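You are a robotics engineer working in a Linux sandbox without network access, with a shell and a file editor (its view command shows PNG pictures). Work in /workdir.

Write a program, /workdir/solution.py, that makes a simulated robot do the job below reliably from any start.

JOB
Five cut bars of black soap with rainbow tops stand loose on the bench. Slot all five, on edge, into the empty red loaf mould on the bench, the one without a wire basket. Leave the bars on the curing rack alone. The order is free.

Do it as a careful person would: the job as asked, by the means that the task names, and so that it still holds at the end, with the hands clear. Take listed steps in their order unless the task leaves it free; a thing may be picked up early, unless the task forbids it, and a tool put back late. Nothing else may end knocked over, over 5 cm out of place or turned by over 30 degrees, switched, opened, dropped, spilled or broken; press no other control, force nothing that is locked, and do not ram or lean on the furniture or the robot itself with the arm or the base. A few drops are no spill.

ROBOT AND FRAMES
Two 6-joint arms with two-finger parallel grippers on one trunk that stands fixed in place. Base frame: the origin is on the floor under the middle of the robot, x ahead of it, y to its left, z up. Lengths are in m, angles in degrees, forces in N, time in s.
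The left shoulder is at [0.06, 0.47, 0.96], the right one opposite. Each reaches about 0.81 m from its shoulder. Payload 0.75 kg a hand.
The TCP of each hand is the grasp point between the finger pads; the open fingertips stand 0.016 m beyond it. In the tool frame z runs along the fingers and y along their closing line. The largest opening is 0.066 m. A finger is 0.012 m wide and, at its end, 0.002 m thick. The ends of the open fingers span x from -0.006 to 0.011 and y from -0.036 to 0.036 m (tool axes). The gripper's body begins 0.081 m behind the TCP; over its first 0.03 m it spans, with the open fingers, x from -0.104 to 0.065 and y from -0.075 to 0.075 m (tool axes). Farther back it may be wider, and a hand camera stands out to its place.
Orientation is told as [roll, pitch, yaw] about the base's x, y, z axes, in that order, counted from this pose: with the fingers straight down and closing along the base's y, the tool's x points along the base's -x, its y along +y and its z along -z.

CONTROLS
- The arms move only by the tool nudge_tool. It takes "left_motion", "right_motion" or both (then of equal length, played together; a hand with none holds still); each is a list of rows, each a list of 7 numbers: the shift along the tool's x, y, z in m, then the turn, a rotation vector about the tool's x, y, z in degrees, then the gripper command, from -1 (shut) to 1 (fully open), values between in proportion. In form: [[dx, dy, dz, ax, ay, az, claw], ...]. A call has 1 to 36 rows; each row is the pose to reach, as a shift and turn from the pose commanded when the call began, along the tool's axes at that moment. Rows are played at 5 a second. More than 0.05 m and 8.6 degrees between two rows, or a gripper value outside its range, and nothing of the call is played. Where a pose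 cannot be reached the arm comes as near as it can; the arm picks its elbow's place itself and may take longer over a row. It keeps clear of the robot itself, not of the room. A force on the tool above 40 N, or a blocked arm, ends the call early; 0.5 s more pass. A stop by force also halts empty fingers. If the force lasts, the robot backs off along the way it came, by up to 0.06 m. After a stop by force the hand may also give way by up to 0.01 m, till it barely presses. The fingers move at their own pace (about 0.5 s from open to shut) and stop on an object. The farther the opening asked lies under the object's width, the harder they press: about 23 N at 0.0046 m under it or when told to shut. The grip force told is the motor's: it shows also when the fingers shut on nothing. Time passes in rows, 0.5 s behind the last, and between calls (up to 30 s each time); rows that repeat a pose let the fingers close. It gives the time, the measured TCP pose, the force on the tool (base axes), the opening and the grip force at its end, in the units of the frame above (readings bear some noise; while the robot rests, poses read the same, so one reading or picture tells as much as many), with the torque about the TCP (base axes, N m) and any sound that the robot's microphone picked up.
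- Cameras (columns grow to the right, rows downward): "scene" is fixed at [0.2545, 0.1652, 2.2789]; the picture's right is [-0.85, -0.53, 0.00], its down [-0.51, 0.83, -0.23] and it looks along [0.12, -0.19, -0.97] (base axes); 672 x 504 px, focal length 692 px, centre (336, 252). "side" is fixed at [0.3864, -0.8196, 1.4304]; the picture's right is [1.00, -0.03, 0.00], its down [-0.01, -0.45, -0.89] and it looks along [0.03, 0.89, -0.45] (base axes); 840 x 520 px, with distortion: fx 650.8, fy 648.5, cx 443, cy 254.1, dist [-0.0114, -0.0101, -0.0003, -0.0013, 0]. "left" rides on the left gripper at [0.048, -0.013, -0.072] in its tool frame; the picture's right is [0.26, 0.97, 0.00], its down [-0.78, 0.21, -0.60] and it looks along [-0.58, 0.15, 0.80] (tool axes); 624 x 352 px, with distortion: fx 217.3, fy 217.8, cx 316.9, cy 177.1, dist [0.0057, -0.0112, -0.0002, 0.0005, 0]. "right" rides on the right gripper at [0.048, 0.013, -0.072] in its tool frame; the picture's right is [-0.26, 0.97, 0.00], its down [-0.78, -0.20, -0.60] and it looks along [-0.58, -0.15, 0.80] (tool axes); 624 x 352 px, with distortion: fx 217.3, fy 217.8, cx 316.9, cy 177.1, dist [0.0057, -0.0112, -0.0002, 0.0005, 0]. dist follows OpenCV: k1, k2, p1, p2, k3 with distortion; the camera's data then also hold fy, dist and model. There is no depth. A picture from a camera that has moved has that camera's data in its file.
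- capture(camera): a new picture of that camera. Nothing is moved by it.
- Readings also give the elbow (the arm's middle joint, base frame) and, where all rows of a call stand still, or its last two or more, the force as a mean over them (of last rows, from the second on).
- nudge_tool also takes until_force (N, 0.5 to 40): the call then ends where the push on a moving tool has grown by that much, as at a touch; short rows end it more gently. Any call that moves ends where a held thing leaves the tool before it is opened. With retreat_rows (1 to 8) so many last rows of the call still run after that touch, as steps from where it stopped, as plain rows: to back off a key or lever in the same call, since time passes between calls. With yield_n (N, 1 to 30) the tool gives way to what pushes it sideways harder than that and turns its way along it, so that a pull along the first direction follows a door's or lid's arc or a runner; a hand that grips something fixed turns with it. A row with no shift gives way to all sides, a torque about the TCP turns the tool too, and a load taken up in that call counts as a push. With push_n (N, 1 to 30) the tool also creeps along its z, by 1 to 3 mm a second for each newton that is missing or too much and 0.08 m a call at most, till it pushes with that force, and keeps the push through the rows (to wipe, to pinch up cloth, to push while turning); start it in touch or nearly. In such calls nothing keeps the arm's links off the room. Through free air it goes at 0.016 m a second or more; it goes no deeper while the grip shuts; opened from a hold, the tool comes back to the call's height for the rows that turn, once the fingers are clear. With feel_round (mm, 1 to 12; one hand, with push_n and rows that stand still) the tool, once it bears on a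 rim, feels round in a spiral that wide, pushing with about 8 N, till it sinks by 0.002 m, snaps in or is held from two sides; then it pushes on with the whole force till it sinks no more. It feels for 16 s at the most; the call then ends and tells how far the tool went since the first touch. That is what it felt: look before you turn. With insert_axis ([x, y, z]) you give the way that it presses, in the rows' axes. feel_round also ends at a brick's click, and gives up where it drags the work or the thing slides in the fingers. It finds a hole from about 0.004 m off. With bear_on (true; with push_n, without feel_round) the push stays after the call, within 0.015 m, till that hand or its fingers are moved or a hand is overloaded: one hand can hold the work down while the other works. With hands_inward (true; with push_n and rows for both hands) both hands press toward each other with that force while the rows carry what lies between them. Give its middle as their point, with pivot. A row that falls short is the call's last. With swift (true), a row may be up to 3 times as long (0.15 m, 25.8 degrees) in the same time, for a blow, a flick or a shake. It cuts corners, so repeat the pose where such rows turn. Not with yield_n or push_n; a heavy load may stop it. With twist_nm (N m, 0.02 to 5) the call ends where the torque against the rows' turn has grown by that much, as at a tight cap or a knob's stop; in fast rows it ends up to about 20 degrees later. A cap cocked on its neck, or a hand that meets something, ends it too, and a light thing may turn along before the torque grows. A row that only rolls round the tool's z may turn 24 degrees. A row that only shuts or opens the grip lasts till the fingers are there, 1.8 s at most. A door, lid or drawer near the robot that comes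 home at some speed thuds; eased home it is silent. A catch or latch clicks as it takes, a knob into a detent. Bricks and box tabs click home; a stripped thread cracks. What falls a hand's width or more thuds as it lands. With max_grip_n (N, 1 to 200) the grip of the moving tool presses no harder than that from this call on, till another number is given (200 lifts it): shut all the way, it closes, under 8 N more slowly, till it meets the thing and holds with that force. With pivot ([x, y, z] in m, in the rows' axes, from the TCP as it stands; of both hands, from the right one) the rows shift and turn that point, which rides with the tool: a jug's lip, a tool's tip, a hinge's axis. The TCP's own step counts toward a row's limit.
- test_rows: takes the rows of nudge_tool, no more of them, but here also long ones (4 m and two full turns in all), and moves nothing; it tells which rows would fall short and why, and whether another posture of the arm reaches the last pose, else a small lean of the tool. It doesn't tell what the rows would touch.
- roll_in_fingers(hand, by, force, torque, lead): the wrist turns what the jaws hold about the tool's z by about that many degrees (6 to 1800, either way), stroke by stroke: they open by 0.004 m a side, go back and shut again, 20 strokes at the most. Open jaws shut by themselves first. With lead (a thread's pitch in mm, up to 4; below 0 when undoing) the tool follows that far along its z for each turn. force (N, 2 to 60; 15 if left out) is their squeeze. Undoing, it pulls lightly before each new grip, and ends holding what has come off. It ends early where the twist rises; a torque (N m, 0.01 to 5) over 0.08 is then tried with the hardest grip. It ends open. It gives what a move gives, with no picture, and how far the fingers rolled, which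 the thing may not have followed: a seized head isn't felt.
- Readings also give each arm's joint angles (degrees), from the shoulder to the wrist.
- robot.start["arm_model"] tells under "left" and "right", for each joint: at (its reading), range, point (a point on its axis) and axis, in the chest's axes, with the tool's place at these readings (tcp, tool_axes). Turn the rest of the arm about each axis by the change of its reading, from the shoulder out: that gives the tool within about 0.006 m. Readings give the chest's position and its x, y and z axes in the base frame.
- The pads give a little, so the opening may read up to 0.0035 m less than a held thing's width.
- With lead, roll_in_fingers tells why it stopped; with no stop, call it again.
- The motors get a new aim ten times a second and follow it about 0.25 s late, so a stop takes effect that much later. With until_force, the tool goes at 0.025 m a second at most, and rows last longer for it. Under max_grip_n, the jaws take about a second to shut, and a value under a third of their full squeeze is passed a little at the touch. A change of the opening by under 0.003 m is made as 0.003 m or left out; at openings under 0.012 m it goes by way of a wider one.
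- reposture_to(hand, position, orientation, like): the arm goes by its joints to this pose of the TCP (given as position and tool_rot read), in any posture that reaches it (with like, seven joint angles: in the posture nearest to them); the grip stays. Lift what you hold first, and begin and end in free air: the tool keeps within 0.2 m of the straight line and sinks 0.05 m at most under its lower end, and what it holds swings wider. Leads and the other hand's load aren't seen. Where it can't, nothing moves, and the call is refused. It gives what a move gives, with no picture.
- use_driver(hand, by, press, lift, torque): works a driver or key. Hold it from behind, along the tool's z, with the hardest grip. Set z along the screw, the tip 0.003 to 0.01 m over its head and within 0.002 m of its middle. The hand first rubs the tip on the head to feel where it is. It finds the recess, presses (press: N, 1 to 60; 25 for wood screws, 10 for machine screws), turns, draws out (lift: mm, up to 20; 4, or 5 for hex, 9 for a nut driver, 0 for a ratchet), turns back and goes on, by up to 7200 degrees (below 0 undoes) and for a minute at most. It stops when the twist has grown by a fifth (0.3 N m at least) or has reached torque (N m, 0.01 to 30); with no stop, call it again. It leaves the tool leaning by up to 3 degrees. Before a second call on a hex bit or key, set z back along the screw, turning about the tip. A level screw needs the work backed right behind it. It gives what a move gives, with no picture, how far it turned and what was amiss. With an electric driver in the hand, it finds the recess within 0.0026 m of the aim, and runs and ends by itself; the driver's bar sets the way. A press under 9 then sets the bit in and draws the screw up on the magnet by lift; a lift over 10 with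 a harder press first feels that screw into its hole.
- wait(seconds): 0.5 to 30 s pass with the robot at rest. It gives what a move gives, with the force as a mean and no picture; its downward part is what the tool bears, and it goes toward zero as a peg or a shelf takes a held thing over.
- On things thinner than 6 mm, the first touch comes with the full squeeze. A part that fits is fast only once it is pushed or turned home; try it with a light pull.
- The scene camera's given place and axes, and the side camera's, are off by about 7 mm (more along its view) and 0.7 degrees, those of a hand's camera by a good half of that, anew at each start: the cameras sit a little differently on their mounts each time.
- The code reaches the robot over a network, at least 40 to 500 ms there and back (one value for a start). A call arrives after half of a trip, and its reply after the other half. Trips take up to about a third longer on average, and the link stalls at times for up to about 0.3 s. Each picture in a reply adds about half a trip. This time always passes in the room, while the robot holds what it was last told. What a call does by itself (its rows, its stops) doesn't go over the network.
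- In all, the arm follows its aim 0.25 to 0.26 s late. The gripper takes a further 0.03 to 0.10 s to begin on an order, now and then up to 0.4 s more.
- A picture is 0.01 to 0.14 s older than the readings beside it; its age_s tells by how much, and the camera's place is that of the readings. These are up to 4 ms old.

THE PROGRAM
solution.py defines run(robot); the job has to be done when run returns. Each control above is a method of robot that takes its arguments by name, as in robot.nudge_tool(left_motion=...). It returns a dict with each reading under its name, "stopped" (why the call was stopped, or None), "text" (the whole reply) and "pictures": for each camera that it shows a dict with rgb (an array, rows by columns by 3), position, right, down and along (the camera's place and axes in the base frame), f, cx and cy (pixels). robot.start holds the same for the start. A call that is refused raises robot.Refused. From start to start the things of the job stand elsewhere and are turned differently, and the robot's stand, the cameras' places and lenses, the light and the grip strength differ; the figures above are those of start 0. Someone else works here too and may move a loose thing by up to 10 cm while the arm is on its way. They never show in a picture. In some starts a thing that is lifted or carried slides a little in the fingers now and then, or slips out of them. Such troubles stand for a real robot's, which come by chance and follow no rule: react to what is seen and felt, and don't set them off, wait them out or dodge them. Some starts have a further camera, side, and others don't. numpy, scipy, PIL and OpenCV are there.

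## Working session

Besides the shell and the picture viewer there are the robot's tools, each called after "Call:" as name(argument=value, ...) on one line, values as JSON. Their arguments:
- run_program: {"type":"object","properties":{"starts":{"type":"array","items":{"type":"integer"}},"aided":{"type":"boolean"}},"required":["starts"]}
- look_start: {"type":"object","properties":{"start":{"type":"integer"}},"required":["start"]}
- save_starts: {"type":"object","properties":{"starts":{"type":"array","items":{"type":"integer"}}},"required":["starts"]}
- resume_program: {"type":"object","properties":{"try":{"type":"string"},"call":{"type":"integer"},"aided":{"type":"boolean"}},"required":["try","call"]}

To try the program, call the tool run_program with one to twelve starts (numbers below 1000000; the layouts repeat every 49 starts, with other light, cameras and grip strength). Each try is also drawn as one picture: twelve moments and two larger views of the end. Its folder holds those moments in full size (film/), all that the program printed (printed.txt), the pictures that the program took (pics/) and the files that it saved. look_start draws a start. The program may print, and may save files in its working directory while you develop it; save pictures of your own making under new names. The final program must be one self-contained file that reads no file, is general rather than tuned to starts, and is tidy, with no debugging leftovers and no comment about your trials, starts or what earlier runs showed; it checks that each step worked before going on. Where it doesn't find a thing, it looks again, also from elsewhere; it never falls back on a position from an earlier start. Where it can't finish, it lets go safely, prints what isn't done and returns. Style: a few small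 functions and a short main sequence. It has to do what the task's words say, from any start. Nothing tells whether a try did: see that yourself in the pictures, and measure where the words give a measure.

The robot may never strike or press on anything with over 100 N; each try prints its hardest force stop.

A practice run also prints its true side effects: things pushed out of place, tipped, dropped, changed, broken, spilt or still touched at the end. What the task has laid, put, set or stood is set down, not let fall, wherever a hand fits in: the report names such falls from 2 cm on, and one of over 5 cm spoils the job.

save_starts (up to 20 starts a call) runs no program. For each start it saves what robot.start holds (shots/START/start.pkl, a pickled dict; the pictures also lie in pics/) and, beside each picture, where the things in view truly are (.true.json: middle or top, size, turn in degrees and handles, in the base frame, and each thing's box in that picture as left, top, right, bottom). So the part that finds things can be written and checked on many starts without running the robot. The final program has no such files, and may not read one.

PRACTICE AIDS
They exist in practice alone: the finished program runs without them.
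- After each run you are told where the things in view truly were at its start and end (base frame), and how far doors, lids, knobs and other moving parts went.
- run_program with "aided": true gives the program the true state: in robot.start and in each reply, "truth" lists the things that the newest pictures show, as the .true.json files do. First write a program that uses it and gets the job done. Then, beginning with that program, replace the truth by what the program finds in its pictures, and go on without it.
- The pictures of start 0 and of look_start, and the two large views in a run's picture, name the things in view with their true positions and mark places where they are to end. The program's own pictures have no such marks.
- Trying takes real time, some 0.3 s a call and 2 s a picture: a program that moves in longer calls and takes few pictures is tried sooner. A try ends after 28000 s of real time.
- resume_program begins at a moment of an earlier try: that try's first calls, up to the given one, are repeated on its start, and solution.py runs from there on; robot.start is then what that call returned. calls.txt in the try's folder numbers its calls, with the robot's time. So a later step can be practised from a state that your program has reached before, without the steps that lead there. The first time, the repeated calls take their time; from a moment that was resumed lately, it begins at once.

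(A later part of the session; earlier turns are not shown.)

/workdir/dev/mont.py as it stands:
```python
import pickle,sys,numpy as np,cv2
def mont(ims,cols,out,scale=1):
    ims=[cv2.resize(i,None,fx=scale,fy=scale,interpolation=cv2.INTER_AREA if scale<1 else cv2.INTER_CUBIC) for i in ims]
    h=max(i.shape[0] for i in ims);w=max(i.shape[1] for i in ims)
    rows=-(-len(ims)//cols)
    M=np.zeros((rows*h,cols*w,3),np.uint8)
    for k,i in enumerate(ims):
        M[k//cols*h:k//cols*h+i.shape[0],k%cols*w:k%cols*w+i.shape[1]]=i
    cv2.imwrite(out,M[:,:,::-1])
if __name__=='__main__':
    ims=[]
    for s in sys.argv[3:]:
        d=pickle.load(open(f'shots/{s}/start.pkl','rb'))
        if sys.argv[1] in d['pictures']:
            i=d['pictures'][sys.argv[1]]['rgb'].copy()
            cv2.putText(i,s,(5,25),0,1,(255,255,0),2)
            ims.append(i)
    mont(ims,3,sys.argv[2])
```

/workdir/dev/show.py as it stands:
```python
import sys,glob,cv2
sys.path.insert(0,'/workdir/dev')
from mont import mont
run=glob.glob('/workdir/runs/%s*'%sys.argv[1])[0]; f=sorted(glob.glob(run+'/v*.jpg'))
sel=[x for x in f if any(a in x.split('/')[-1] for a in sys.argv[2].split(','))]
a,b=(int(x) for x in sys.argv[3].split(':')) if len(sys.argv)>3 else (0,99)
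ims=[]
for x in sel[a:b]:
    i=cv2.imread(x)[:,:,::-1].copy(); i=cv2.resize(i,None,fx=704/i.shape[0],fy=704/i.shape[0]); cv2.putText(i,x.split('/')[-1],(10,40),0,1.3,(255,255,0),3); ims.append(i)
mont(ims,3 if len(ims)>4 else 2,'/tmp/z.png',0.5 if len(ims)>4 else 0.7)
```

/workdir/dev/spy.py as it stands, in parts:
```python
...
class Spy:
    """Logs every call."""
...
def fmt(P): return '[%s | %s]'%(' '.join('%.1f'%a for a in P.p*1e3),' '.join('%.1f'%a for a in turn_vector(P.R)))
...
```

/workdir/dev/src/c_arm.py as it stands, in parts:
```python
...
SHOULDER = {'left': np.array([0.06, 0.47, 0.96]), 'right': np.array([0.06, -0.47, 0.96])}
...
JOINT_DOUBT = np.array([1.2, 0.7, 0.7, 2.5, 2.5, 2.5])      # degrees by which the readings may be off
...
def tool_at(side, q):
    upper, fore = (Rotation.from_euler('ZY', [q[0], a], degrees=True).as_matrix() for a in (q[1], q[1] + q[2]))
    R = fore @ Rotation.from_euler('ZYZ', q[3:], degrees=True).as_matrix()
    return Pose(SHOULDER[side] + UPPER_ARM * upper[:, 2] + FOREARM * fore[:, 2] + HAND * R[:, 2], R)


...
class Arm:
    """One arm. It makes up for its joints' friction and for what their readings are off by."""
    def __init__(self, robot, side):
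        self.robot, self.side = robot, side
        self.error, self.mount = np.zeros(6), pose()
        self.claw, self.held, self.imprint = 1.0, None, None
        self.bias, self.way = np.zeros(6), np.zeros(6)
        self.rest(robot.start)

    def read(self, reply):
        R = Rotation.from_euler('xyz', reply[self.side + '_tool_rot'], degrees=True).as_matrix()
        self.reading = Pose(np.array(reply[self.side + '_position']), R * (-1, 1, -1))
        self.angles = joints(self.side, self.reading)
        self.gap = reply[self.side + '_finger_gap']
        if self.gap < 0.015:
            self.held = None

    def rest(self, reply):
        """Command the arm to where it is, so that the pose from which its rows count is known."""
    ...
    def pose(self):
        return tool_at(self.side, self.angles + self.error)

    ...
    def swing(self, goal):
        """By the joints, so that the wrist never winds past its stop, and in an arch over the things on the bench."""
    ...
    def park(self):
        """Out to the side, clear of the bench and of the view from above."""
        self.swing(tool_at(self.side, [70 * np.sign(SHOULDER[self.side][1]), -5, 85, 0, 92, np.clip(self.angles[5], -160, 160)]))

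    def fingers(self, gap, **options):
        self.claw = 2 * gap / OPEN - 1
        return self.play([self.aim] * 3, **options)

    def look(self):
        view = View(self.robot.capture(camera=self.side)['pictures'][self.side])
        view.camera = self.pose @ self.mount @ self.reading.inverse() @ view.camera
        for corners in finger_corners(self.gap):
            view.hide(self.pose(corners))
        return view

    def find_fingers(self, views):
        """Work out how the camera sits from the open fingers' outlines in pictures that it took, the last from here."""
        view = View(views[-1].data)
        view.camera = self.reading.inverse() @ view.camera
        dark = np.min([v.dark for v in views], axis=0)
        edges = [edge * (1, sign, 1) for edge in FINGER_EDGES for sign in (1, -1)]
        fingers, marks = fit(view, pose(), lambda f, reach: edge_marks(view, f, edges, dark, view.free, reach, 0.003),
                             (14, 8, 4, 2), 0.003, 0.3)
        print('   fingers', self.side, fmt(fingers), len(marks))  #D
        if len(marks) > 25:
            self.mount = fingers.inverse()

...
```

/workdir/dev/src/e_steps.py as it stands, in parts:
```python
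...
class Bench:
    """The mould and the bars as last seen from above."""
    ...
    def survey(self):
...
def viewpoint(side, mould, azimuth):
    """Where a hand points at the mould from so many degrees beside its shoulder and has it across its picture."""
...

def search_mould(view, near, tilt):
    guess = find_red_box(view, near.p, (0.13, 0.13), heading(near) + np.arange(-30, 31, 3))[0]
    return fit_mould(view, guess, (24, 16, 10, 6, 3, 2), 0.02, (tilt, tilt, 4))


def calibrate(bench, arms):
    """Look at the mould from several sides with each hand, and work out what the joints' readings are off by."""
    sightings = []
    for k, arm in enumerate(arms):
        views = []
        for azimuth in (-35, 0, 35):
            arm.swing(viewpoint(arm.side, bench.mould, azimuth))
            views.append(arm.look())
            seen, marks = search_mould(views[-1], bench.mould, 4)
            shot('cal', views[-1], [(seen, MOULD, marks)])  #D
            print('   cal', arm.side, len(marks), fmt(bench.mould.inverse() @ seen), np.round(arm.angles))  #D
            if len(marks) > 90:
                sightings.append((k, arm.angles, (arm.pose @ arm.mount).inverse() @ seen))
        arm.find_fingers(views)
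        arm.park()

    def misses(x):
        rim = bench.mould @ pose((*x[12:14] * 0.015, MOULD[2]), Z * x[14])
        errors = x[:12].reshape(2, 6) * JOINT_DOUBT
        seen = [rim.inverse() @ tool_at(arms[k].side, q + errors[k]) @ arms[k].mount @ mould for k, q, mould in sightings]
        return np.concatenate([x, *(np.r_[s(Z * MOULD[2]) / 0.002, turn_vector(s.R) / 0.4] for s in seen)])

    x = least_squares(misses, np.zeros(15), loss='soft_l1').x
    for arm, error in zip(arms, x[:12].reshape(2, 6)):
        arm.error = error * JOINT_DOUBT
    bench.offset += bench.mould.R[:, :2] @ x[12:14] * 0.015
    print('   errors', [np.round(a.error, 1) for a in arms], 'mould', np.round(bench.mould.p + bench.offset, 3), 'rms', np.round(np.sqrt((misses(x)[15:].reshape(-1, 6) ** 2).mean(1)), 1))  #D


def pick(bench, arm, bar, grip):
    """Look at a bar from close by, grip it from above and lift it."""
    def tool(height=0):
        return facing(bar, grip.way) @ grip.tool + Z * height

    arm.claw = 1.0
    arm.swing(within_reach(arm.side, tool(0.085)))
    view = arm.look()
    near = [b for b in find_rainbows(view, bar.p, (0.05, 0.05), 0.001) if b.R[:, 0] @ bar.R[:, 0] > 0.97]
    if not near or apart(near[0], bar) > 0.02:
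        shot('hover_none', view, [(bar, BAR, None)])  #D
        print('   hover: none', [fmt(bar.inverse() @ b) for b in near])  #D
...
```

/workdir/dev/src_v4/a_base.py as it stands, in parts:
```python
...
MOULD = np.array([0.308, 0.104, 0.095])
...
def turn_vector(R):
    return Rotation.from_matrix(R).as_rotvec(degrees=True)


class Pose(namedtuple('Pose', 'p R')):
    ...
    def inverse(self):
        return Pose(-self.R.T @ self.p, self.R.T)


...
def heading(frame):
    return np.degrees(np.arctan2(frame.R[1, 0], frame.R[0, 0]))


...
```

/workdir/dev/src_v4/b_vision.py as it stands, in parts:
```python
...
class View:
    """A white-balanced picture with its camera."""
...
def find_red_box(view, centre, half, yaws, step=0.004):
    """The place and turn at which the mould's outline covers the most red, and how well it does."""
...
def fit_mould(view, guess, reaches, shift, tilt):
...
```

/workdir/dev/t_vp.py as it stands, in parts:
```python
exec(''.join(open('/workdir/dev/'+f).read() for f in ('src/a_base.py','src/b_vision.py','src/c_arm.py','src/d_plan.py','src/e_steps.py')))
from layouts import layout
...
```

Call:
run_program(starts=[9,38,44,0,32,46,7,21], aided=true)

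```text
start 9: the program ran to its end; ended at 88 s after 32 calls; force stops 0; side effects: none; picture: runs/033_start9/film.png
truly, at the start (base frame, m): bar of rainbow soap middle [0.246, 0.128, 0.936], turned -91.0 degrees; spare mould top [0.442, -0.027, 0.906], turned -171.0 degrees; bar of rainbow soap middle [0.241, -0.288, 0.936], turned 112.0 degrees; bar of rainbow soap middle [0.364, 0.297, 0.936], turned -143.0 degrees; bar of rainbow soap middle [0.35, -0.149, 0.936], turned 171.0 degrees; bar of rainbow soap middle [0.356, -0.286, 0.936], turned -163.0 degrees; empty loaf mould middle [0.442, -0.027, 0.947], turned -171.0 degrees; pink spatula spoon middle [0.562, 0.258, 0.904], turned -47.0 degrees; cup of green batter middle [0.67, -0.325, 0.95], turned -80.0 degrees
truly, at the end (base frame, m): bar of rainbow soap middle [0.246, 0.128, 0.936], turned -91.0 degrees; spare mould top [0.442, -0.027, 0.906], turned -171.0 degrees; bar of rainbow soap middle [0.241, -0.288, 0.936], turned 112.0 degrees; bar of rainbow soap middle [0.364, 0.297, 0.936], turned -143.0 degrees; bar of rainbow soap middle [0.35, -0.149, 0.936], turned 171.0 degrees; bar of rainbow soap middle [0.356, -0.286, 0.936], turned -163.0 degrees; batch card middle [0.305, 0.995, 0.9], turned 0.0 degrees; key of the stick blender middle [0.545, 0.71, 1.208], slid to -0.0 (shut 0.0, open 0.003); rubber stamp middle [0.44, 0.995, 0.939], turned -90.0 degrees; stick blender middle [0.57, 0.71, 1.07], turned -90.0 degrees
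truly, parts that move: kitchen scale tare button slides from 0 (shut) to 2 (open) mm: -0 at the start, -0 to -0 on the way, -0 at the end; key of the stick blender slides from 0 (shut) to 3 (open) mm: -0 at the start, -0 to -0 on the way, -0 at the end; trigger of the thermometer slides from 0 (shut) to 5 (open) mm: -0 at the start, -0 to -0 on the way, -0 at the end; dial turns from 0 (shut) to 355 (open) degrees: 0 at the start, 0 to 0 on the way, 0 at the end; microwave door turns from 0 (shut) to 100 (open) degrees: 0 at the start, 0 to 0 on the way, 0 at the end

start 38: the program ran to its end; ended at 70 s after 28 calls; force stops 0; side effects: none; picture: runs/033_start38/film.png
truly, at the start (base frame, m): bar of rainbow soap middle [0.351, 0.137, 0.936], turned -108.0 degrees; spare mould top [0.491, -0.028, 0.906], turned 15.0 degrees; bar of rainbow soap middle [0.395, -0.166, 0.936], turned 175.0 degrees; bar of rainbow soap middle [0.487, 0.238, 0.936], turned 89.0 degrees; bar of rainbow soap middle [0.325, -0.311, 0.936], turned 158.0 degrees; bar of rainbow soap middle [0.524, -0.222, 0.936], turned -7.0 degrees; empty loaf mould middle [0.491, -0.028, 0.947], turned 15.0 degrees; pink spatula spoon middle [0.612, 0.208, 0.904], turned -47.0 degrees
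truly, at the end (base frame, m): bar of rainbow soap middle [0.351, 0.137, 0.936], turned -108.0 degrees; spare mould top [0.491, -0.028, 0.906], turned 15.0 degrees; bar of rainbow soap middle [0.395, -0.166, 0.936], turned 175.0 degrees; bar of rainbow soap middle [0.487, 0.238, 0.936], turned 89.0 degrees; bar of rainbow soap middle [0.325, -0.311, 0.936], turned 158.0 degrees; bar of rainbow soap middle [0.524, -0.222, 0.936], turned -7.0 degrees; batch card middle [0.355, 0.945, 0.9], turned 0.0 degrees; rubber stamp middle [0.49, 0.945, 0.939], turned -90.0 degrees; key of the stick blender middle [0.595, 0.66, 1.208], slid to -0.0 (shut 0.0, open 0.003)
truly, parts that move: kitchen scale tare button slides from 0 (shut) to 2 (open) mm: -0 at the start, -0 to -0 on the way, -0 at the end; key of the stick blender slides from 0 (shut) to 3 (open) mm: -0 at the start, -0 to -0 on the way, -0 at the end; top right drawer unit drawer slides from 0 (shut) to 475 (open) mm: 0 at the start, 0 to 0 on the way, 0 at the end; trigger of the thermometer slides from 0 (shut) to 5 (open) mm: -0 at the start, -0 to -0 on the way, -0 at the end; dial turns from 0 (shut) to 355 (open) degrees: 0 at the start, 0 to 0 on the way, 0 at the end; microwave door turns from 0 (shut) to 100 (open) degrees: 0 at the start, 0 to 0 on the way, 0 at the end

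start 44: the program ran to its end; ended at 74 s after 27 calls; force stops 0; side effects: none; picture: runs/033_start44/film.png
truly, at the start (base frame, m): bar of rainbow soap middle [0.417, 0.264, 0.936], turned 29.0 degrees; spare mould top [0.485, 0.0, 0.906], turned 0.0 degrees; bar of rainbow soap middle [0.372, -0.279, 0.936], turned -114.0 degrees; bar of rainbow soap middle [0.458, 0.096, 0.936], turned 21.0 degrees; bar of rainbow soap middle [0.499, -0.273, 0.936], turned 85.0 degrees; bar of rainbow soap middle [0.566, -0.196, 0.936], turned 54.0 degrees; empty loaf mould middle [0.485, 0.0, 0.947], turned 0.0 degrees
truly, at the end (base frame, m): bar of rainbow soap middle [0.417, 0.264, 0.936], turned 29.0 degrees; spare mould top [0.485, 0.0, 0.906], turned 0.0 degrees; bar of rainbow soap middle [0.372, -0.279, 0.936], turned -114.0 degrees; bar of rainbow soap middle [0.458, 0.096, 0.936], turned 21.0 degrees; bar of rainbow soap middle [0.499, -0.273, 0.936], turned 85.0 degrees; bar of rainbow soap middle [0.566, -0.196, 0.936], turned 54.0 degrees; lid middle [0.4, -1.005, 1.106], turned -110.0 degrees; washing-up liquid middle [0.4, -1.005, 1.006], turned -110.0 degrees; soap trimming middle [0.473, -0.824, 0.906], turned -18.0 degrees; soap trimming middle [0.502, -0.781, 0.904], turned -65.0 degrees; soap trimming middle [0.468, -0.913, 0.905], turned 76.0 degrees; soap trimming middle [0.501, -0.867, 0.904], turned 29.0 degrees
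truly, parts that move: kitchen scale tare button slides from 0 (shut) to 2 (open) mm: -0 at the start, -0 to -0 on the way, -0 at the end; dial turns from 0 (shut) to 355 (open) degrees: 0 at the start, 0 to 0 on the way, 0 at the end; top left drawer unit drawer slides from 0 (shut) to 475 (open) mm: 0 at the start, 0 to 0 on the way, 0 at the end; key of the stick blender slides from 0 (shut) to 3 (open) mm: -0 at the start, -0 to -0 on the way, -0 at the end; microwave door turns from 0 (shut) to 100 (open) degrees: 0 at the start, 0 to 0 on the way, 0 at the end

start 0: the program ran to its end; ended at 69 s after 27 calls; force stops 0; side effects: none; picture: runs/033_start0/film.png
truly, at the start (base frame, m): bar of rainbow soap middle [0.428, 0.269, 0.936], turned 47.0 degrees; spare mould top [0.499, -0.043, 0.906], turned -177.0 degrees; bar of rainbow soap middle [0.425, -0.18, 0.936], turned -57.0 degrees; bar of rainbow soap middle [0.432, 0.138, 0.936], turned 50.0 degrees; bar of rainbow soap middle [0.441, -0.327, 0.936], turned -154.0 degrees; bar of rainbow soap middle [0.578, -0.286, 0.936], turned 17.0 degrees; empty loaf mould middle [0.499, -0.043, 0.947], turned -177.0 degrees
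truly, at the end (base frame, m): bar of rainbow soap middle [0.428, 0.269, 0.936], turned 47.0 degrees; spare mould top [0.499, -0.043, 0.906], turned -177.0 degrees; bar of rainbow soap middle [0.425, -0.18, 0.936], turned -57.0 degrees; bar of rainbow soap middle [0.432, 0.138, 0.936], turned 50.0 degrees; bar of rainbow soap middle [0.441, -0.327, 0.936], turned -154.0 degrees; bar of rainbow soap middle [0.578, -0.286, 0.936], turned 17.0 degrees; batch card middle [0.455, 0.945, 0.9], turned 0.0 degrees
truly, parts that move: kitchen scale tare button slides from 0 (shut) to 2 (open) mm: -0 at the start, -0 to -0 on the way, -0 at the end; key of the stick blender slides from 0 (shut) to 3 (open) mm: -0 at the start, -0 to -0 on the way, -0 at the end; top left drawer unit drawer slides from 0 (shut) to 475 (open) mm: 0 at the start, 0 to 0 on the way, 0 at the end; dial turns from 0 (shut) to 355 (open) degrees: 0 at the start, 0 to 0 on the way, 0 at the end

start 32: the program ran to its end; ended at 65 s after 27 calls; force stops 0; side effects: none; picture: runs/033_start32/film.png
truly, at the start (base frame, m): bar of rainbow soap middle [0.325, 0.197, 0.936], turned 170.0 degrees; spare mould top [0.391, -0.004, 0.906], turned 86.0 degrees; bar of rainbow soap middle [0.253, -0.222, 0.936], turned 159.0 degrees; bar of rainbow soap middle [0.411, 0.214, 0.936], turned -105.0 degrees; bar of rainbow soap middle [0.341, -0.356, 0.936], turned 161.0 degrees; bar of rainbow soap middle [0.458, -0.227, 0.936], turned 127.0 degrees; stick blender middle [0.57, 0.66, 1.07], turned -90.0 degrees; empty loaf mould middle [0.391, -0.004, 0.947], turned 86.0 degrees; kitchen scale tare button middle [0.574, 0.32, 0.919], slid to -0.0 (shut 0.0, open 0.002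); mixing pitcher middle [0.654, 0.555, 0.978], turned -10.0 degrees; kitchen scale middle [0.66, 0.375, 0.909], turned -90.0 degrees; pink spatula spoon middle [0.562, 0.208, 0.904], turned -47.0 degrees; dial middle [0.6, 0.78, 0.948], turned to 0.0 degrees (shut 0.0, open 355.0); kitchen timer middle [0.6, 0.78, 0.917], turned -80.0 degrees
truly, at the end (base frame, m): bar of rainbow soap middle [0.325, 0.197, 0.936], turned 170.0 degrees; spare mould top [0.391, -0.004, 0.906], turned 86.0 degrees; bar of rainbow soap middle [0.253, -0.222, 0.936], turned 159.0 degrees; bar of rainbow soap middle [0.411, 0.214, 0.936], turned -105.0 degrees; bar of rainbow soap middle [0.341, -0.356, 0.936], turned 161.0 degrees; bar of rainbow soap middle [0.458, -0.227, 0.936], turned 127.0 degrees; soap trimming middle [0.373, -0.874, 0.906], turned -18.0 degrees; lid middle [0.3, -1.055, 1.106], turned -110.0 degrees; soap trimming middle [0.403, -0.831, 0.904], turned -65.0 degrees; washing-up liquid middle [0.3, -1.055, 1.006], turned -110.0 degrees; soap trimming middle [0.401, -0.917, 0.904], turned 29.0 degrees; soap trimming middle [0.368, -0.963, 0.905], turned 76.0 degrees; stick blender middle [0.57, 0.66, 1.07], turned -90.0 degrees
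truly, parts that move: kitchen scale tare button slides from 0 (shut) to 2 (open) mm: -0 at the start, -0 to -0 on the way, -0 at the end; dial turns from 0 (shut) to 355 (open) degrees: 0 at the start, 0 to 0 on the way, 0 at the end; microwave door turns from 0 (shut) to 100 (open) degrees: 0 at the start, 0 to 0 on the way, 0 at the end; key of the stick blender slides from 0 (shut) to 3 (open) mm: -0 at the start, -0 to -0 on the way, -0 at the end

start 46: the program ran to its end; ended at 69 s after 27 calls; force stops 0; side effects: none; picture: runs/033_start46/film.png
truly, at the start (base frame, m): bar of rainbow soap middle [0.304, 0.112, 0.936], turned -65.0 degrees; spare mould top [0.488, -0.119, 0.906], turned 80.0 degrees; bar of rainbow soap middle [0.244, -0.222, 0.936], turned -74.0 degrees; bar of rainbow soap middle [0.388, 0.162, 0.936], turned 103.0 degrees; bar of rainbow soap middle [0.323, -0.29, 0.936], turned -82.0 degrees; bar of rainbow soap middle [0.414, -0.352, 0.936], turned 126.0 degrees; empty loaf mould middle [0.488, -0.119, 0.947], turned 80.0 degrees; stick blender middle [0.57, 0.66, 1.07], turned -90.0 degrees; kitchen scale tare button middle [0.574, 0.32, 0.919], slid to -0.0 (shut 0.0, open 0.002); mixing pitcher middle [0.654, 0.554, 0.978], turned -10.0 degrees; kitchen scale middle [0.66, 0.375, 0.909], turned -90.0 degrees
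truly, at the end (base frame, m): bar of rainbow soap middle [0.304, 0.112, 0.936], turned -65.0 degrees; spare mould top [0.488, -0.119, 0.906], turned 80.0 degrees; bar of rainbow soap middle [0.244, -0.222, 0.936], turned -74.0 degrees; bar of rainbow soap middle [0.388, 0.162, 0.936], turned 103.0 degrees; bar of rainbow soap middle [0.323, -0.29, 0.936], turned -82.0 degrees; bar of rainbow soap middle [0.414, -0.352, 0.936], turned 126.0 degrees; soap trimming middle [0.373, -0.874, 0.906], turned -18.0 degrees; soap trimming middle [0.402, -0.831, 0.904], turned -65.0 degrees; washing-up liquid middle [0.3, -1.055, 1.006], turned -110.0 degrees; soap trimming middle [0.401, -0.917, 0.904], turned 29.0 degrees; soap trimming middle [0.368, -0.963, 0.905], turned 76.0 degrees; rubber stamp middle [0.44, 0.945, 0.939], turned -90.0 degrees; stick blender middle [0.57, 0.66, 1.07], turned -90.0 degrees; sponge middle [0.555, -0.79, 0.916]
truly, parts that move: kitchen scale tare button slides from 0 (shut) to 2 (open) mm: -0 at the start, -0 to -0 on the way, -0 at the end; dial turns from 0 (shut) to 355 (open) degrees: 0 at the start, 0 to 0 on the way, 0 at the end; top left drawer unit drawer slides from 0 (shut) to 475 (open) mm: 0 at the start, 0 to 0 on the way, 0 at the end; microwave door turns from 0 (shut) to 100 (open) degrees: 0 at the start, 0 to 0 on the way, 0 at the end; key of the stick blender slides from 0 (shut) to 3 (open) mm: -0 at the start, -0 to -0 on the way, -0 at the end

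start 7: the program ran to its end; ended at 67 s after 27 calls; force stops 0; side effects: none; picture: runs/033_start7/film.png
truly, at the start (base frame, m): bar of rainbow soap middle [0.33, 0.389, 0.936], turned -117.0 degrees; spare mould top [0.362, 0.094, 0.906], turned 165.0 degrees; bar of rainbow soap middle [0.25, -0.118, 0.936], turned -133.0 degrees; bar of rainbow soap middle [0.381, 0.257, 0.936], turned 94.0 degrees; bar of rainbow soap middle [0.361, -0.166, 0.936], turned -28.0 degrees; bar of rainbow soap middle [0.353, -0.053, 0.936], turned 42.0 degrees; empty loaf mould middle [0.362, 0.094, 0.947], turned 165.0 degrees; empty mixing cup middle [0.57, -0.475, 0.95], turned -90.0 degrees; soap trimming middle [0.373, -0.724, 0.906], turned -18.0 degrees; pink spatula spoon middle [0.562, 0.358, 0.904], turned -47.0 degrees; sponge middle [0.555, -0.64, 0.916]; soap trimming middle [0.401, -0.767, 0.904], turned 29.0 degrees; swirl stick middle [0.63, -0.375, 0.903], turned 1.0 degrees; soap trimming middle [0.368, -0.813, 0.905], turned 76.0 degrees; kitchen scale tare button middle [0.574, 0.47, 0.919], slid to -0.0 (shut 0.0, open 0.002); teal spatula spoon middle [0.63, -0.325, 0.904], turned 6.0 degrees
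truly, at the end (base frame, m): bar of rainbow soap middle [0.33, 0.389, 0.936], turned -117.0 degrees; spare mould top [0.362, 0.094, 0.906], turned 165.0 degrees; bar of rainbow soap middle [0.25, -0.118, 0.936], turned -133.0 degrees; bar of rainbow soap middle [0.381, 0.257, 0.936], turned 94.0 degrees; bar of rainbow soap middle [0.361, -0.166, 0.936], turned -28.0 degrees; bar of rainbow soap middle [0.353, -0.053, 0.936], turned 42.0 degrees; key of the stick blender middle [0.545, 0.81, 1.208], slid to -0.0 (shut 0.0, open 0.003); stick blender middle [0.57, 0.81, 1.07], turned -90.0 degrees; batch card middle [0.305, 1.095, 0.9], turned 0.0 degrees
truly, parts that move: kitchen scale tare button slides from 0 (shut) to 2 (open) mm: -0 at the start, -0 to -0 on the way, -0 at the end; key of the stick blender slides from 0 (shut) to 3 (open) mm: -0 at the start, -0 to -0 on the way, -0 at the end; microwave door turns from 0 (shut) to 100 (open) degrees: 0 at the start, 0 to 0 on the way, 0 at the end

start 21: the program ran to its end; ended at 74 s after 28 calls; force stops 0; side effects: none; picture: runs/033_start21/film.png
truly, at the start (base frame, m): bar of rainbow soap middle [0.25, 0.245, 0.936], turned -68.0 degrees; spare mould top [0.385, -0.05, 0.906], turned 0.0 degrees; bar of rainbow soap middle [0.368, -0.303, 0.936], turned -172.0 degrees; bar of rainbow soap middle [0.411, 0.031, 0.936], turned -5.0 degrees; bar of rainbow soap middle [0.341, -0.204, 0.936], turned 76.0 degrees; bar of rainbow soap middle [0.533, -0.15, 0.936], turned -174.0 degrees; empty loaf mould middle [0.385, -0.05, 0.947], turned 0.0 degrees; pink spatula spoon middle [0.562, 0.208, 0.904], turned -47.0 degrees
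truly, at the end (base frame, m): bar of rainbow soap middle [0.25, 0.245, 0.936], turned -68.0 degrees; spare mould top [0.385, -0.05, 0.906], turned 0.0 degrees; bar of rainbow soap middle [0.368, -0.303, 0.936], turned -172.0 degrees; bar of rainbow soap middle [0.411, 0.031, 0.936], turned -5.0 degrees; bar of rainbow soap middle [0.341, -0.204, 0.936], turned 76.0 degrees; bar of rainbow soap middle [0.533, -0.15, 0.936], turned -174.0 degrees; soap trimming middle [0.373, -0.874, 0.906], turned -18.0 degrees; soap trimming middle [0.403, -0.831, 0.904], turned -65.0 degrees; lid middle [0.3, -1.055, 1.106], turned -110.0 degrees; soap trimming middle [0.401, -0.917, 0.904], turned 29.0 degrees; washing-up liquid middle [0.3, -1.055, 1.006], turned -110.0 degrees; soap trimming middle [0.368, -0.963, 0.905], turned 76.0 degrees; stick blender middle [0.57, 0.66, 1.07], turned -90.0 degrees; sponge middle [0.555, -0.79, 0.916]
truly, parts that move: kitchen scale tare button slides from 0 (shut) to 2 (open) mm: -0 at the start, -0 to -0 on the way, -0 at the end; dial turns from 0 (shut) to 355 (open) degrees: 0 at the start, 0 to 0 on the way, 0 at the end
```

```bash
cd /workdir/dev; for d in ../runs/033_*; do echo $d $(grep -h "cal " $d/dbg.txt | awk '{print $3}') $(grep -h errors $d/dbg.txt | sed 's/array//g;s/  */ /g') $(grep SURVEY $d/dbg.txt| cut -d' ' -f6-9); done; python3 show.py 033_start38 cal
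```

```text
../runs/033_start0 169 144 160 105 120 185 errors [([-0.3, 0. , -0.2, 1.4, 1.1, -2.5]), ([ 0.4, -0. , 0.4, -0.7, 0.5, 0.8])] mould [ 0.496 -0.042 0.9 ] rms [0.7 1. 1.3 0.7 1.6 2.1] loose 5 in 0 loose 5 in 0
../runs/033_start21 146 146 202 125 203 173 errors [([-0.6, -0.4, -0.1, 0.1, 0.5, 1.1]), ([-0.2, -0.1, -0.2, 1.7, 1.6, -0.3])] mould [ 0.378 -0.049 0.9 ] rms [0.9 1.4 0.7 0.9 0.9 1.9] loose 5 in 0 loose 5 in 0
../runs/033_start32 122 111 158 141 144 146 errors [([-0.2, -0.1, -0.2, -0.1, -0.7, -1.3]), ([ 0.4, -0.1, 0.2, -1.6, -0.9, -1.2])] mould [ 0.392 -0.006 0.9 ] rms [0.3 1. 0.6 1.5 1.2 1.5] loose 5 in 0 loose 5 in 0
../runs/033_start38 171 137 56 77 138 188 errors [([ 0.5, -0.1, 0.1, -0.8, 1.9, -2.9]), ([-0.2, -0.2, -0.1, 1.3, 0.1, 0.5])] mould [ 0.488 -0.027 0.9 ] rms [0.4 0.6 0.5 0.8] loose 4 in 0 loose 4 in 0
../runs/033_start44 137 108 186 120 139 170 errors [([-0.8, 0. , -0.1, -0.1, -0.7, 0.6]), ([-0.4, -0.1, 0. , -0.2, 2.2, -1.7])] mould [ 0.481 -0.006 0.9 ] rms [0.9 1.5 0.9 0.9 0.9 0.7] loose 5 in 0 loose 5 in 0
../runs/033_start46 128 139 174 167 155 139 errors [([ 0.4, 0.5, 0.2, -0.2, 0.8, -0.4]), ([ 0.3, 0.1, -0.2, -0.7, -1. , 1.2])] mould [ 0.492 -0.118 0.9 ] rms [1.3 0.5 0.6 1.1 0.3 0.4] loose 5 in 0 loose 5 in 0
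../runs/033_start7 164 121 120 139 183 170 errors [([-0.3, 0.4, -0.3, 0.8, 1.5, 1.2]), ([-0.9, -0.2, -0.2, 1.7, 1.7, 3.1])] mould [0.358 0.094 0.9 ] rms [1.1 1.6 0.2 0.8 0.6 0.8] loose 5 in 0 loose 5 in 0
../runs/033_start9 135 67 191 82 152 177 errors [([ 0.4, 0.4, -0.1, -2.5, -2.4, -1.1]), ([ 0.1, 0.5, -0.1, -1.6, 0.8, 1.4])] mould [ 0.447 -0.033 0.9 ] rms [0.7 1.6 8. 1.9] loose 5 in 0 loose 5 in 0
```

View /tmp/z.png

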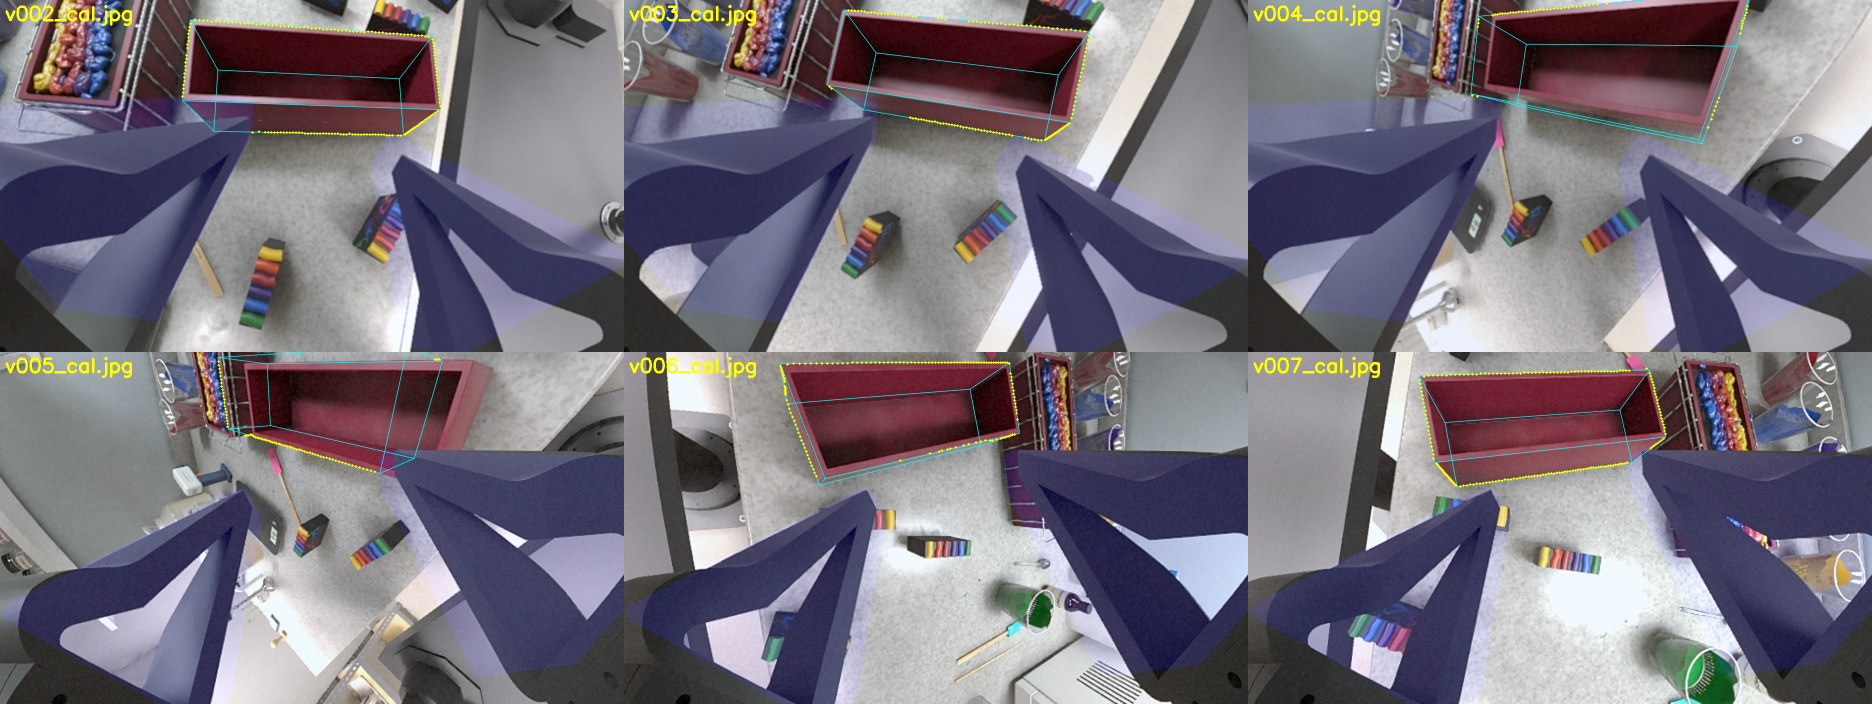

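```bash
cd /workdir/dev; python3 - <<'EOF'
p='src/c_arm.py'; s=open(p).read()
s=s.replace('''        self.error, self.mount = np.zeros(6), pose()
        self.claw, self.held, self.imprint = 1.0, None, None
        self.bias, self.way = np.zeros(6), np.zeros(6)
        self.rest(robot.start)
''','''        self.error, self.bias, self.way = np.zeros((3, 6))
        self.claw, self.held, self.imprint = 1.0, None, None
        self.read(robot.start)
        self.eye = self.reading.inverse() @ View(robot.start['pictures'][side]).camera
        self.rest(robot.start)
''')
s=s.replace("view.camera = self.pose @ self.mount @ self.reading.inverse() @ view.camera","view.camera = self.pose @ self.eye")
s=s.replace('''in pictures that it took, the last from here."""
        view = View(views[-1].data)
        view.camera = self.reading.inverse() @ view.camera
''','''in pictures that it took."""
        view = View(views[-1].data)
        view.camera = self.eye
''')
s=s.replace("self.mount = fingers.inverse()","self.eye = fingers.inverse() @ self.eye")
open(p,'w').write(s)
p='src/e_steps.py'; s=open(p).read()
a=s.index('def search_mould('); b=s.index('def pick(')
s=s[:a]+'''def calibrate(bench, arms):
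    """Look at the mould from several sides with each hand, and work out what the joints' readings are off by."""
    looks = []
    for k, arm in enumerate(arms):
        for azimuth in (-35, 0, 35):
            arm.swing(viewpoint(arm.side, bench.mould, azimuth))
            looks.append((k, arm.angles, arm.look()))
        arm.find_fingers([view for _, _, view in looks[-3:]])
        arm.park()

    def camera(x, k, angles):
        return tool_at(arms[k].side, angles + x[3:].reshape(2, 6)[k] * JOINT_DOUBT) @ arms[k].eye

    def mould(x):
        return bench.mould @ pose((*x[:2] * 0.015, 0), Z * x[2])

    def misses(x):
        seen = [mould(x).inverse() @ camera(x, k, angles) @ sighting for k, angles, sighting in sightings]
        rows = [np.r_[(s(Z * MOULD[2]) - Z * MOULD[2]) / 0.002, turn_vector(s.R) / 0.4] for s in seen]
        return np.concatenate([x, *(row / np.sqrt(1 + row @ row / 25) for row in rows)])

    x = np.zeros(15)
    for rough in (True, False, False):
        sightings = []
        for k, angles, view in looks:
            view.camera = camera(x, k, angles)
            if rough:
                guess = find_red_box(view, bench.mould.p, (0.05, 0.05), heading(bench.mould) + np.arange(-12, 13, 3))[0]
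                seen, marks = fit_mould(view, guess, (16, 10, 6, 3, 2), 0.02, 4)
            else:
                seen, marks = fit_mould(view, mould(x), (8, 5, 3, 2), 0.004, 0.8)
            shot('cal', view, [(seen, MOULD, marks)])  #D
            print('   cal', k, len(marks), fmt(mould(x).inverse() @ seen))  #D
            if len(marks) > 80:
                sightings.append((k, angles, view.camera.inverse() @ seen))
        x = least_squares(misses, x).x
        print('   errors', np.round(x[3:].reshape(2, 6) * JOINT_DOUBT, 1).tolist(), 'mould', np.round(mould(x).p[:2], 3), '%.1f' % heading(mould(x)), 'rms', np.round(np.sqrt((misses(x)[15:].reshape(-1, 6) ** 2).mean(1)), 1))  #D
    for arm, error in zip(arms, x[3:].reshape(2, 6)):
        arm.error = error * JOINT_DOUBT
    bench.offset += mould(x).p - bench.mould.p
    bench.mould = mould(x)
    return len({k for k, _, _ in sightings}) == 2


'''+s[b:]
open(p,'w').write(s)
EOF
cat > replay.py <<'EOF'
import sys,pickle,glob,os,builtins
exec(''.join(open('/workdir/dev/'+f).read() for f in sorted('src/'+x for x in os.listdir('/workdir/dev/src'))+['draw.py','spy.py']))
OUT=[]
def print(*a,**k): OUT.append(' '.join(map(str,a)))
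def load(run): return pickle.load(open(glob.glob('/workdir/runs/%s/log.pkl'%run)[0],'rb'))
class Replay:
    Refused=KeyError
    def __init__(s,log): s.log=log; s.start=log[0][2]; s.n=0
    def __getattr__(s,name):
        def call(**k):
            s.n+=1; assert s.log[s.n][0]==name,(s.n,name,s.log[s.n][0]); return s.log[s.n][2]
        return call
EOF
cat > t_cal.py <<'EOF'
exec(open('/workdir/dev/replay.py').read())
shot=lambda *a:None
for d in sorted(glob.glob('/workdir/runs/033_*')):
    L=load(d.split('/')[-1]); robot=Spy(Replay(L)); OUT.clear()
    arms={s:Arm(robot,s) for s in SHOULDER}
    for a in arms.values(): a.park()
    bench=Bench(robot); bench.survey(); calibrate(bench,list(arms.values()))
    m=[t for t in L[0][2]['truth'] if t['name']=='empty loaf mould'][0]
    builtins.print(d[-8:],m['centre'][:2],m['yaw'],*[l.split()[2] for l in OUT if l.startswith('   cal')])
    for l in [l for l in OUT if 'errors' in l][::2]: builtins.print(l.replace(', ',' '))
EOF
python3 t_cal.py
```

```text
3_start0 [0.499, -0.043] -177.0 169 146 161 105 120 184 169 149 161 105 121 189 169 147 161 105 121 190
   errors [[-0.2 0.0 -0.2 1.5 1.2 -2.7] [0.5 -0.0 0.5 -1.0 0.1 0.9]] mould [ 0.497 -0.041] 4.2 rms [0.6 0.8 0.9 0.6 1.1 1.5]
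   errors [[-0.4 -0.0 -0.1 1.4 1.3 -2.4] [0.5 -0.0 0.0 -0.8 0.8 1.3]] mould [ 0.494 -0.042] 3.8 rms [0.4 0.7 0.7 0.7 0.4 1.1]
_start21 [0.385, -0.05] 0.0 145 143 197 124 203 174 145 143 198 122 203 174 145 143 198 122 203 174
   errors [[-0.6 -0.3 -0.1 0.2 0.5 1.0] [-0.2 -0.1 -0.1 1.6 1.5 -0.4]] mould [ 0.379 -0.05 ] 0.2 rms [0.7 1.2 0.6 0.7 0.9 1.4]
   errors [[-0.6 -0.3 -0.1 0.2 0.4 1.1] [-0.4 -0.0 -0.2 1.7 1.6 -0.5]] mould [ 0.38 -0.05] 0.1 rms [0.7 0.7 0.5 0.6 0.8 1.1]
_start32 [0.391, -0.004] 86.0 119 112 158 140 144 154 119 121 158 140 139 162 120 121 158 140 140 162
   errors [[0.1 -0.0 -0.2 -0.1 -0.7 -1.6] [0.5 -0.0 0.0 -1.8 -1.1 -1.9]] mould [ 0.395 -0.005] 86.0 rms [0.4 0.9 0.8 0.6 1.4 0.3]
   errors [[0.1 -0.0 -0.1 -0.1 -0.9 -1.6] [0.4 0.1 -0.1 -1.8 -1.1 -2.2]] mould [ 0.396 -0.006] 86.1 rms [0.2 0.8 0.6 0.5 0.4 0.2]
_start38 [0.491, -0.028] 15.0 172 140 95 76 79 187 172 153 76 168 176 187 163 157 90 168 138 187
   errors [[0.3 -0.1 0.1 -0.8 2.0 -3.0] [-0.5 -0.3 -0.2 1.4 0.8 1.0]] mould [ 0.485 -0.029] 15.4 rms [0.6 0.5 1.8 0.2]
   errors [[1.0 0.1 0.1 -1.3 2.2 -2.6] [0.1 -0.1 -0.0 1.3 -0.3 0.8]] mould [ 0.488 -0.025] 15.8 rms [0.5 0.4 0.7 0.6 0.4 0.8]
_start44 [0.485, 0.0] 0.0 135 106 185 120 139 169 136 105 185 120 139 167 136 105 185 120 139 166
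   errors [[-0.7 0.0 -0.1 -0.2 -0.6 0.6] [-0.3 -0.2 -0.1 -0.4 2.1 -1.2]] mould [ 0.481 -0.005] -0.7 rms [0.9 1.3 0.7 0.8 0.8 0.8]
   errors [[-0.6 0.1 -0.1 -0.2 -0.7 0.6] [-0.4 -0.2 -0.1 -0.3 2.1 -1.5]] mould [ 0.482 -0.005] -0.5 rms [0.8 0.7 0.7 0.7 0.6 0.4]
_start46 [0.488, -0.119] 80.0 127 139 174 166 156 139 128 142 174 166 166 140 128 142 174 166 166 140
   errors [[0.4 0.5 0.1 -0.3 0.9 -0.2] [0.3 0.1 -0.2 -0.6 -1.0 1.3]] mould [ 0.492 -0.118] 79.5 rms [1.1 0.5 0.5 0.9 0.3 0.3]
   errors [[0.4 0.5 0.1 -0.2 0.8 -0.3] [0.3 0.2 -0.3 -0.6 -0.9 1.3]] mould [ 0.493 -0.119] 79.4 rms [0.7 0.4 0.4 0.7 0.3 0.3]
3_start7 [0.362, 0.094] 165.0 164 121 120 139 183 170 165 118 120 139 183 170 165 118 120 139 183 170
   errors [[-0.5 0.3 -0.2 0.9 1.5 1.2] [-0.9 -0.1 -0.2 1.7 1.8 3.1]] mould [0.358 0.094] -14.8 rms [0.9 1.3 0.4 0.8 0.6 0.7]
   errors [[-0.4 0.3 -0.2 0.9 1.5 1.2] [-0.9 -0.2 -0.2 1.7 1.8 3.0]] mould [0.358 0.094] -14.7 rms [0.7 0.5 0.2 0.6 0.5 0.5]
3_start9 [0.442, -0.027] -171.0 131 130 191 192 158 178 131 126 190 192 182 178 131 130 190 192 182 178
   errors [[0.3 0.1 0.1 -2.8 -2.1 -0.6] [-0.3 0.1 -0.2 -0.7 1.4 2.3]] mould [ 0.443 -0.033] 8.4 rms [0.7 0.7 1.  0.6 2.  1. ]
   errors [[0.1 0.1 0.2 -2.8 -2.3 -0.7] [-0.4 0.1 -0.3 -0.6 1.7 2.2]] mould [ 0.442 -0.034] 8.4 rms [0.6 0.5 0.4 0.6 0.8 0.9]
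```

```bash
cd /workdir/dev; sed -i 's|row / np.sqrt(1 + row @ row / 25) for row in rows|row / (1 + row @ row / 16) ** 0.25 for row in rows|' src/e_steps.py; cat > mk_set.py <<'EOF'
import pickle,glob,json,numpy as np,os
S=[]
for f in sorted(glob.glob('/workdir/runs/*/log.pkl')):
    try: L=pickle.load(open(f,'rb'))
    except Exception: continue
    last=None
    for n,(name,k,r) in enumerate(L):
        if name=='capture' and k.get('camera')=='scene' and 'truth' in r:
            T=[t for t in r['truth'] if t['name'] in('bar of rainbow soap','empty loaf mould')]
            key=sorted(tuple(t['centre']) for t in T)
            if key!=last: S.append((f.split('/')[-2]+':%d'%n,r['pictures']['scene'],T))
            last=key
for s in range(60):
    st=pickle.load(open(f'/workdir/shots/{s}/start.pkl','rb'))
    T=[t for t in json.load(open(f'/workdir/shots/{s}/pics/000_scene.true.json'))['things'] if t['name'] in('bar of rainbow soap','empty loaf mould')]
    S.append(('shot%d'%s,st['pictures']['scene'],T))
pickle.dump(S,open('/tmp/set.pkl','wb')); print(len(S)); print(S[5][2][0])
print([(n,t['centre'],t['tilt']) for n,_,T in S for t in T if t.get('tilt',0)>30])
EOF
python3 mk_set.py | cut -c1-1500; du -sh /workdir/runs; df -h /workdir | tail -1
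```

```text
262
{'name': 'bar of rainbow soap', 'centre': [0.353, 0.22, 0.936], 'size': [0.088, 0.026, 0.073], 'yaw': 1.0, 'tilt': 0, 'foot_top_z': [0.9, 0.972]}
[('013_start0:44', [0.005, -0.268, 0.039], 90), ('013_start0:74', [0.004, -0.269, 0.038], 90), ('013_start0:74', [-0.148, -0.281, 0.013], 90), ('013_start0:98', [0.004, -0.27, 0.038], 90), ('013_start0:98', [-0.148, -0.281, 0.013], 90), ('013_start0:111', [0.004, -0.27, 0.038], 90), ('013_start0:111', [-0.148, -0.281, 0.013], 90), ('013_start0:131', [0.289, 0.152, 0.013], 90), ('013_start0:131', [0.004, -0.271, 0.038], 90), ('013_start0:131', [-0.148, -0.281, 0.013], 90), ('013_start0:144', [0.289, 0.152, 0.013], 90), ('013_start0:144', [0.422, -0.523, 0.013], 90), ('013_start0:144', [0.004, -0.272, 0.038], 90), ('013_start0:144', [-0.148, -0.281, 0.013], 90), ('013_start1:61', [0.316, -0.291, 1.007], 42), ('013_start1:103', [0.319, -0.271, 1.008], 90), ('013_start1:114', [0.319, -0.271, 1.008], 90), ('013_start1:154', [0.316, -0.251, 1.008], 90), ('013_start1:179', [0.316, -0.251, 1.008], 90), ('013_start1:198', [0.316, -0.251, 1.008], 90), ('013_start1:224', [0.316, -0.251, 1.008], 90), ('013_start1:246', [0.315, -0.251, 1.008], 90), ('013_start1:268', [0.315, -0.251, 1.008], 90), ('013_start1:281', [0.315, -0.251, 1.008], 90), ('013_start1:303', [0.315, -0.251, 1.008], 90), ('013_start1:325', [0.315, -0.251, 1.008], 90), ('013_start1:355', [0.331, -0.277, 0.952], 90), ('013_start3:119', [0.582, 0.242, 0.921], 96), ('013_start3:145', [0.582, 0.242, 0.921], 96), ('017_start3:13', [0.371, 0.244, 0.913], 90), ('032_start38:182', [0.473, 1.593, 0.013], 90), ('032_start38:204', 
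2.4G	/workdir/runs
/dev/vda        252G  4.4G   77G   6% /
```

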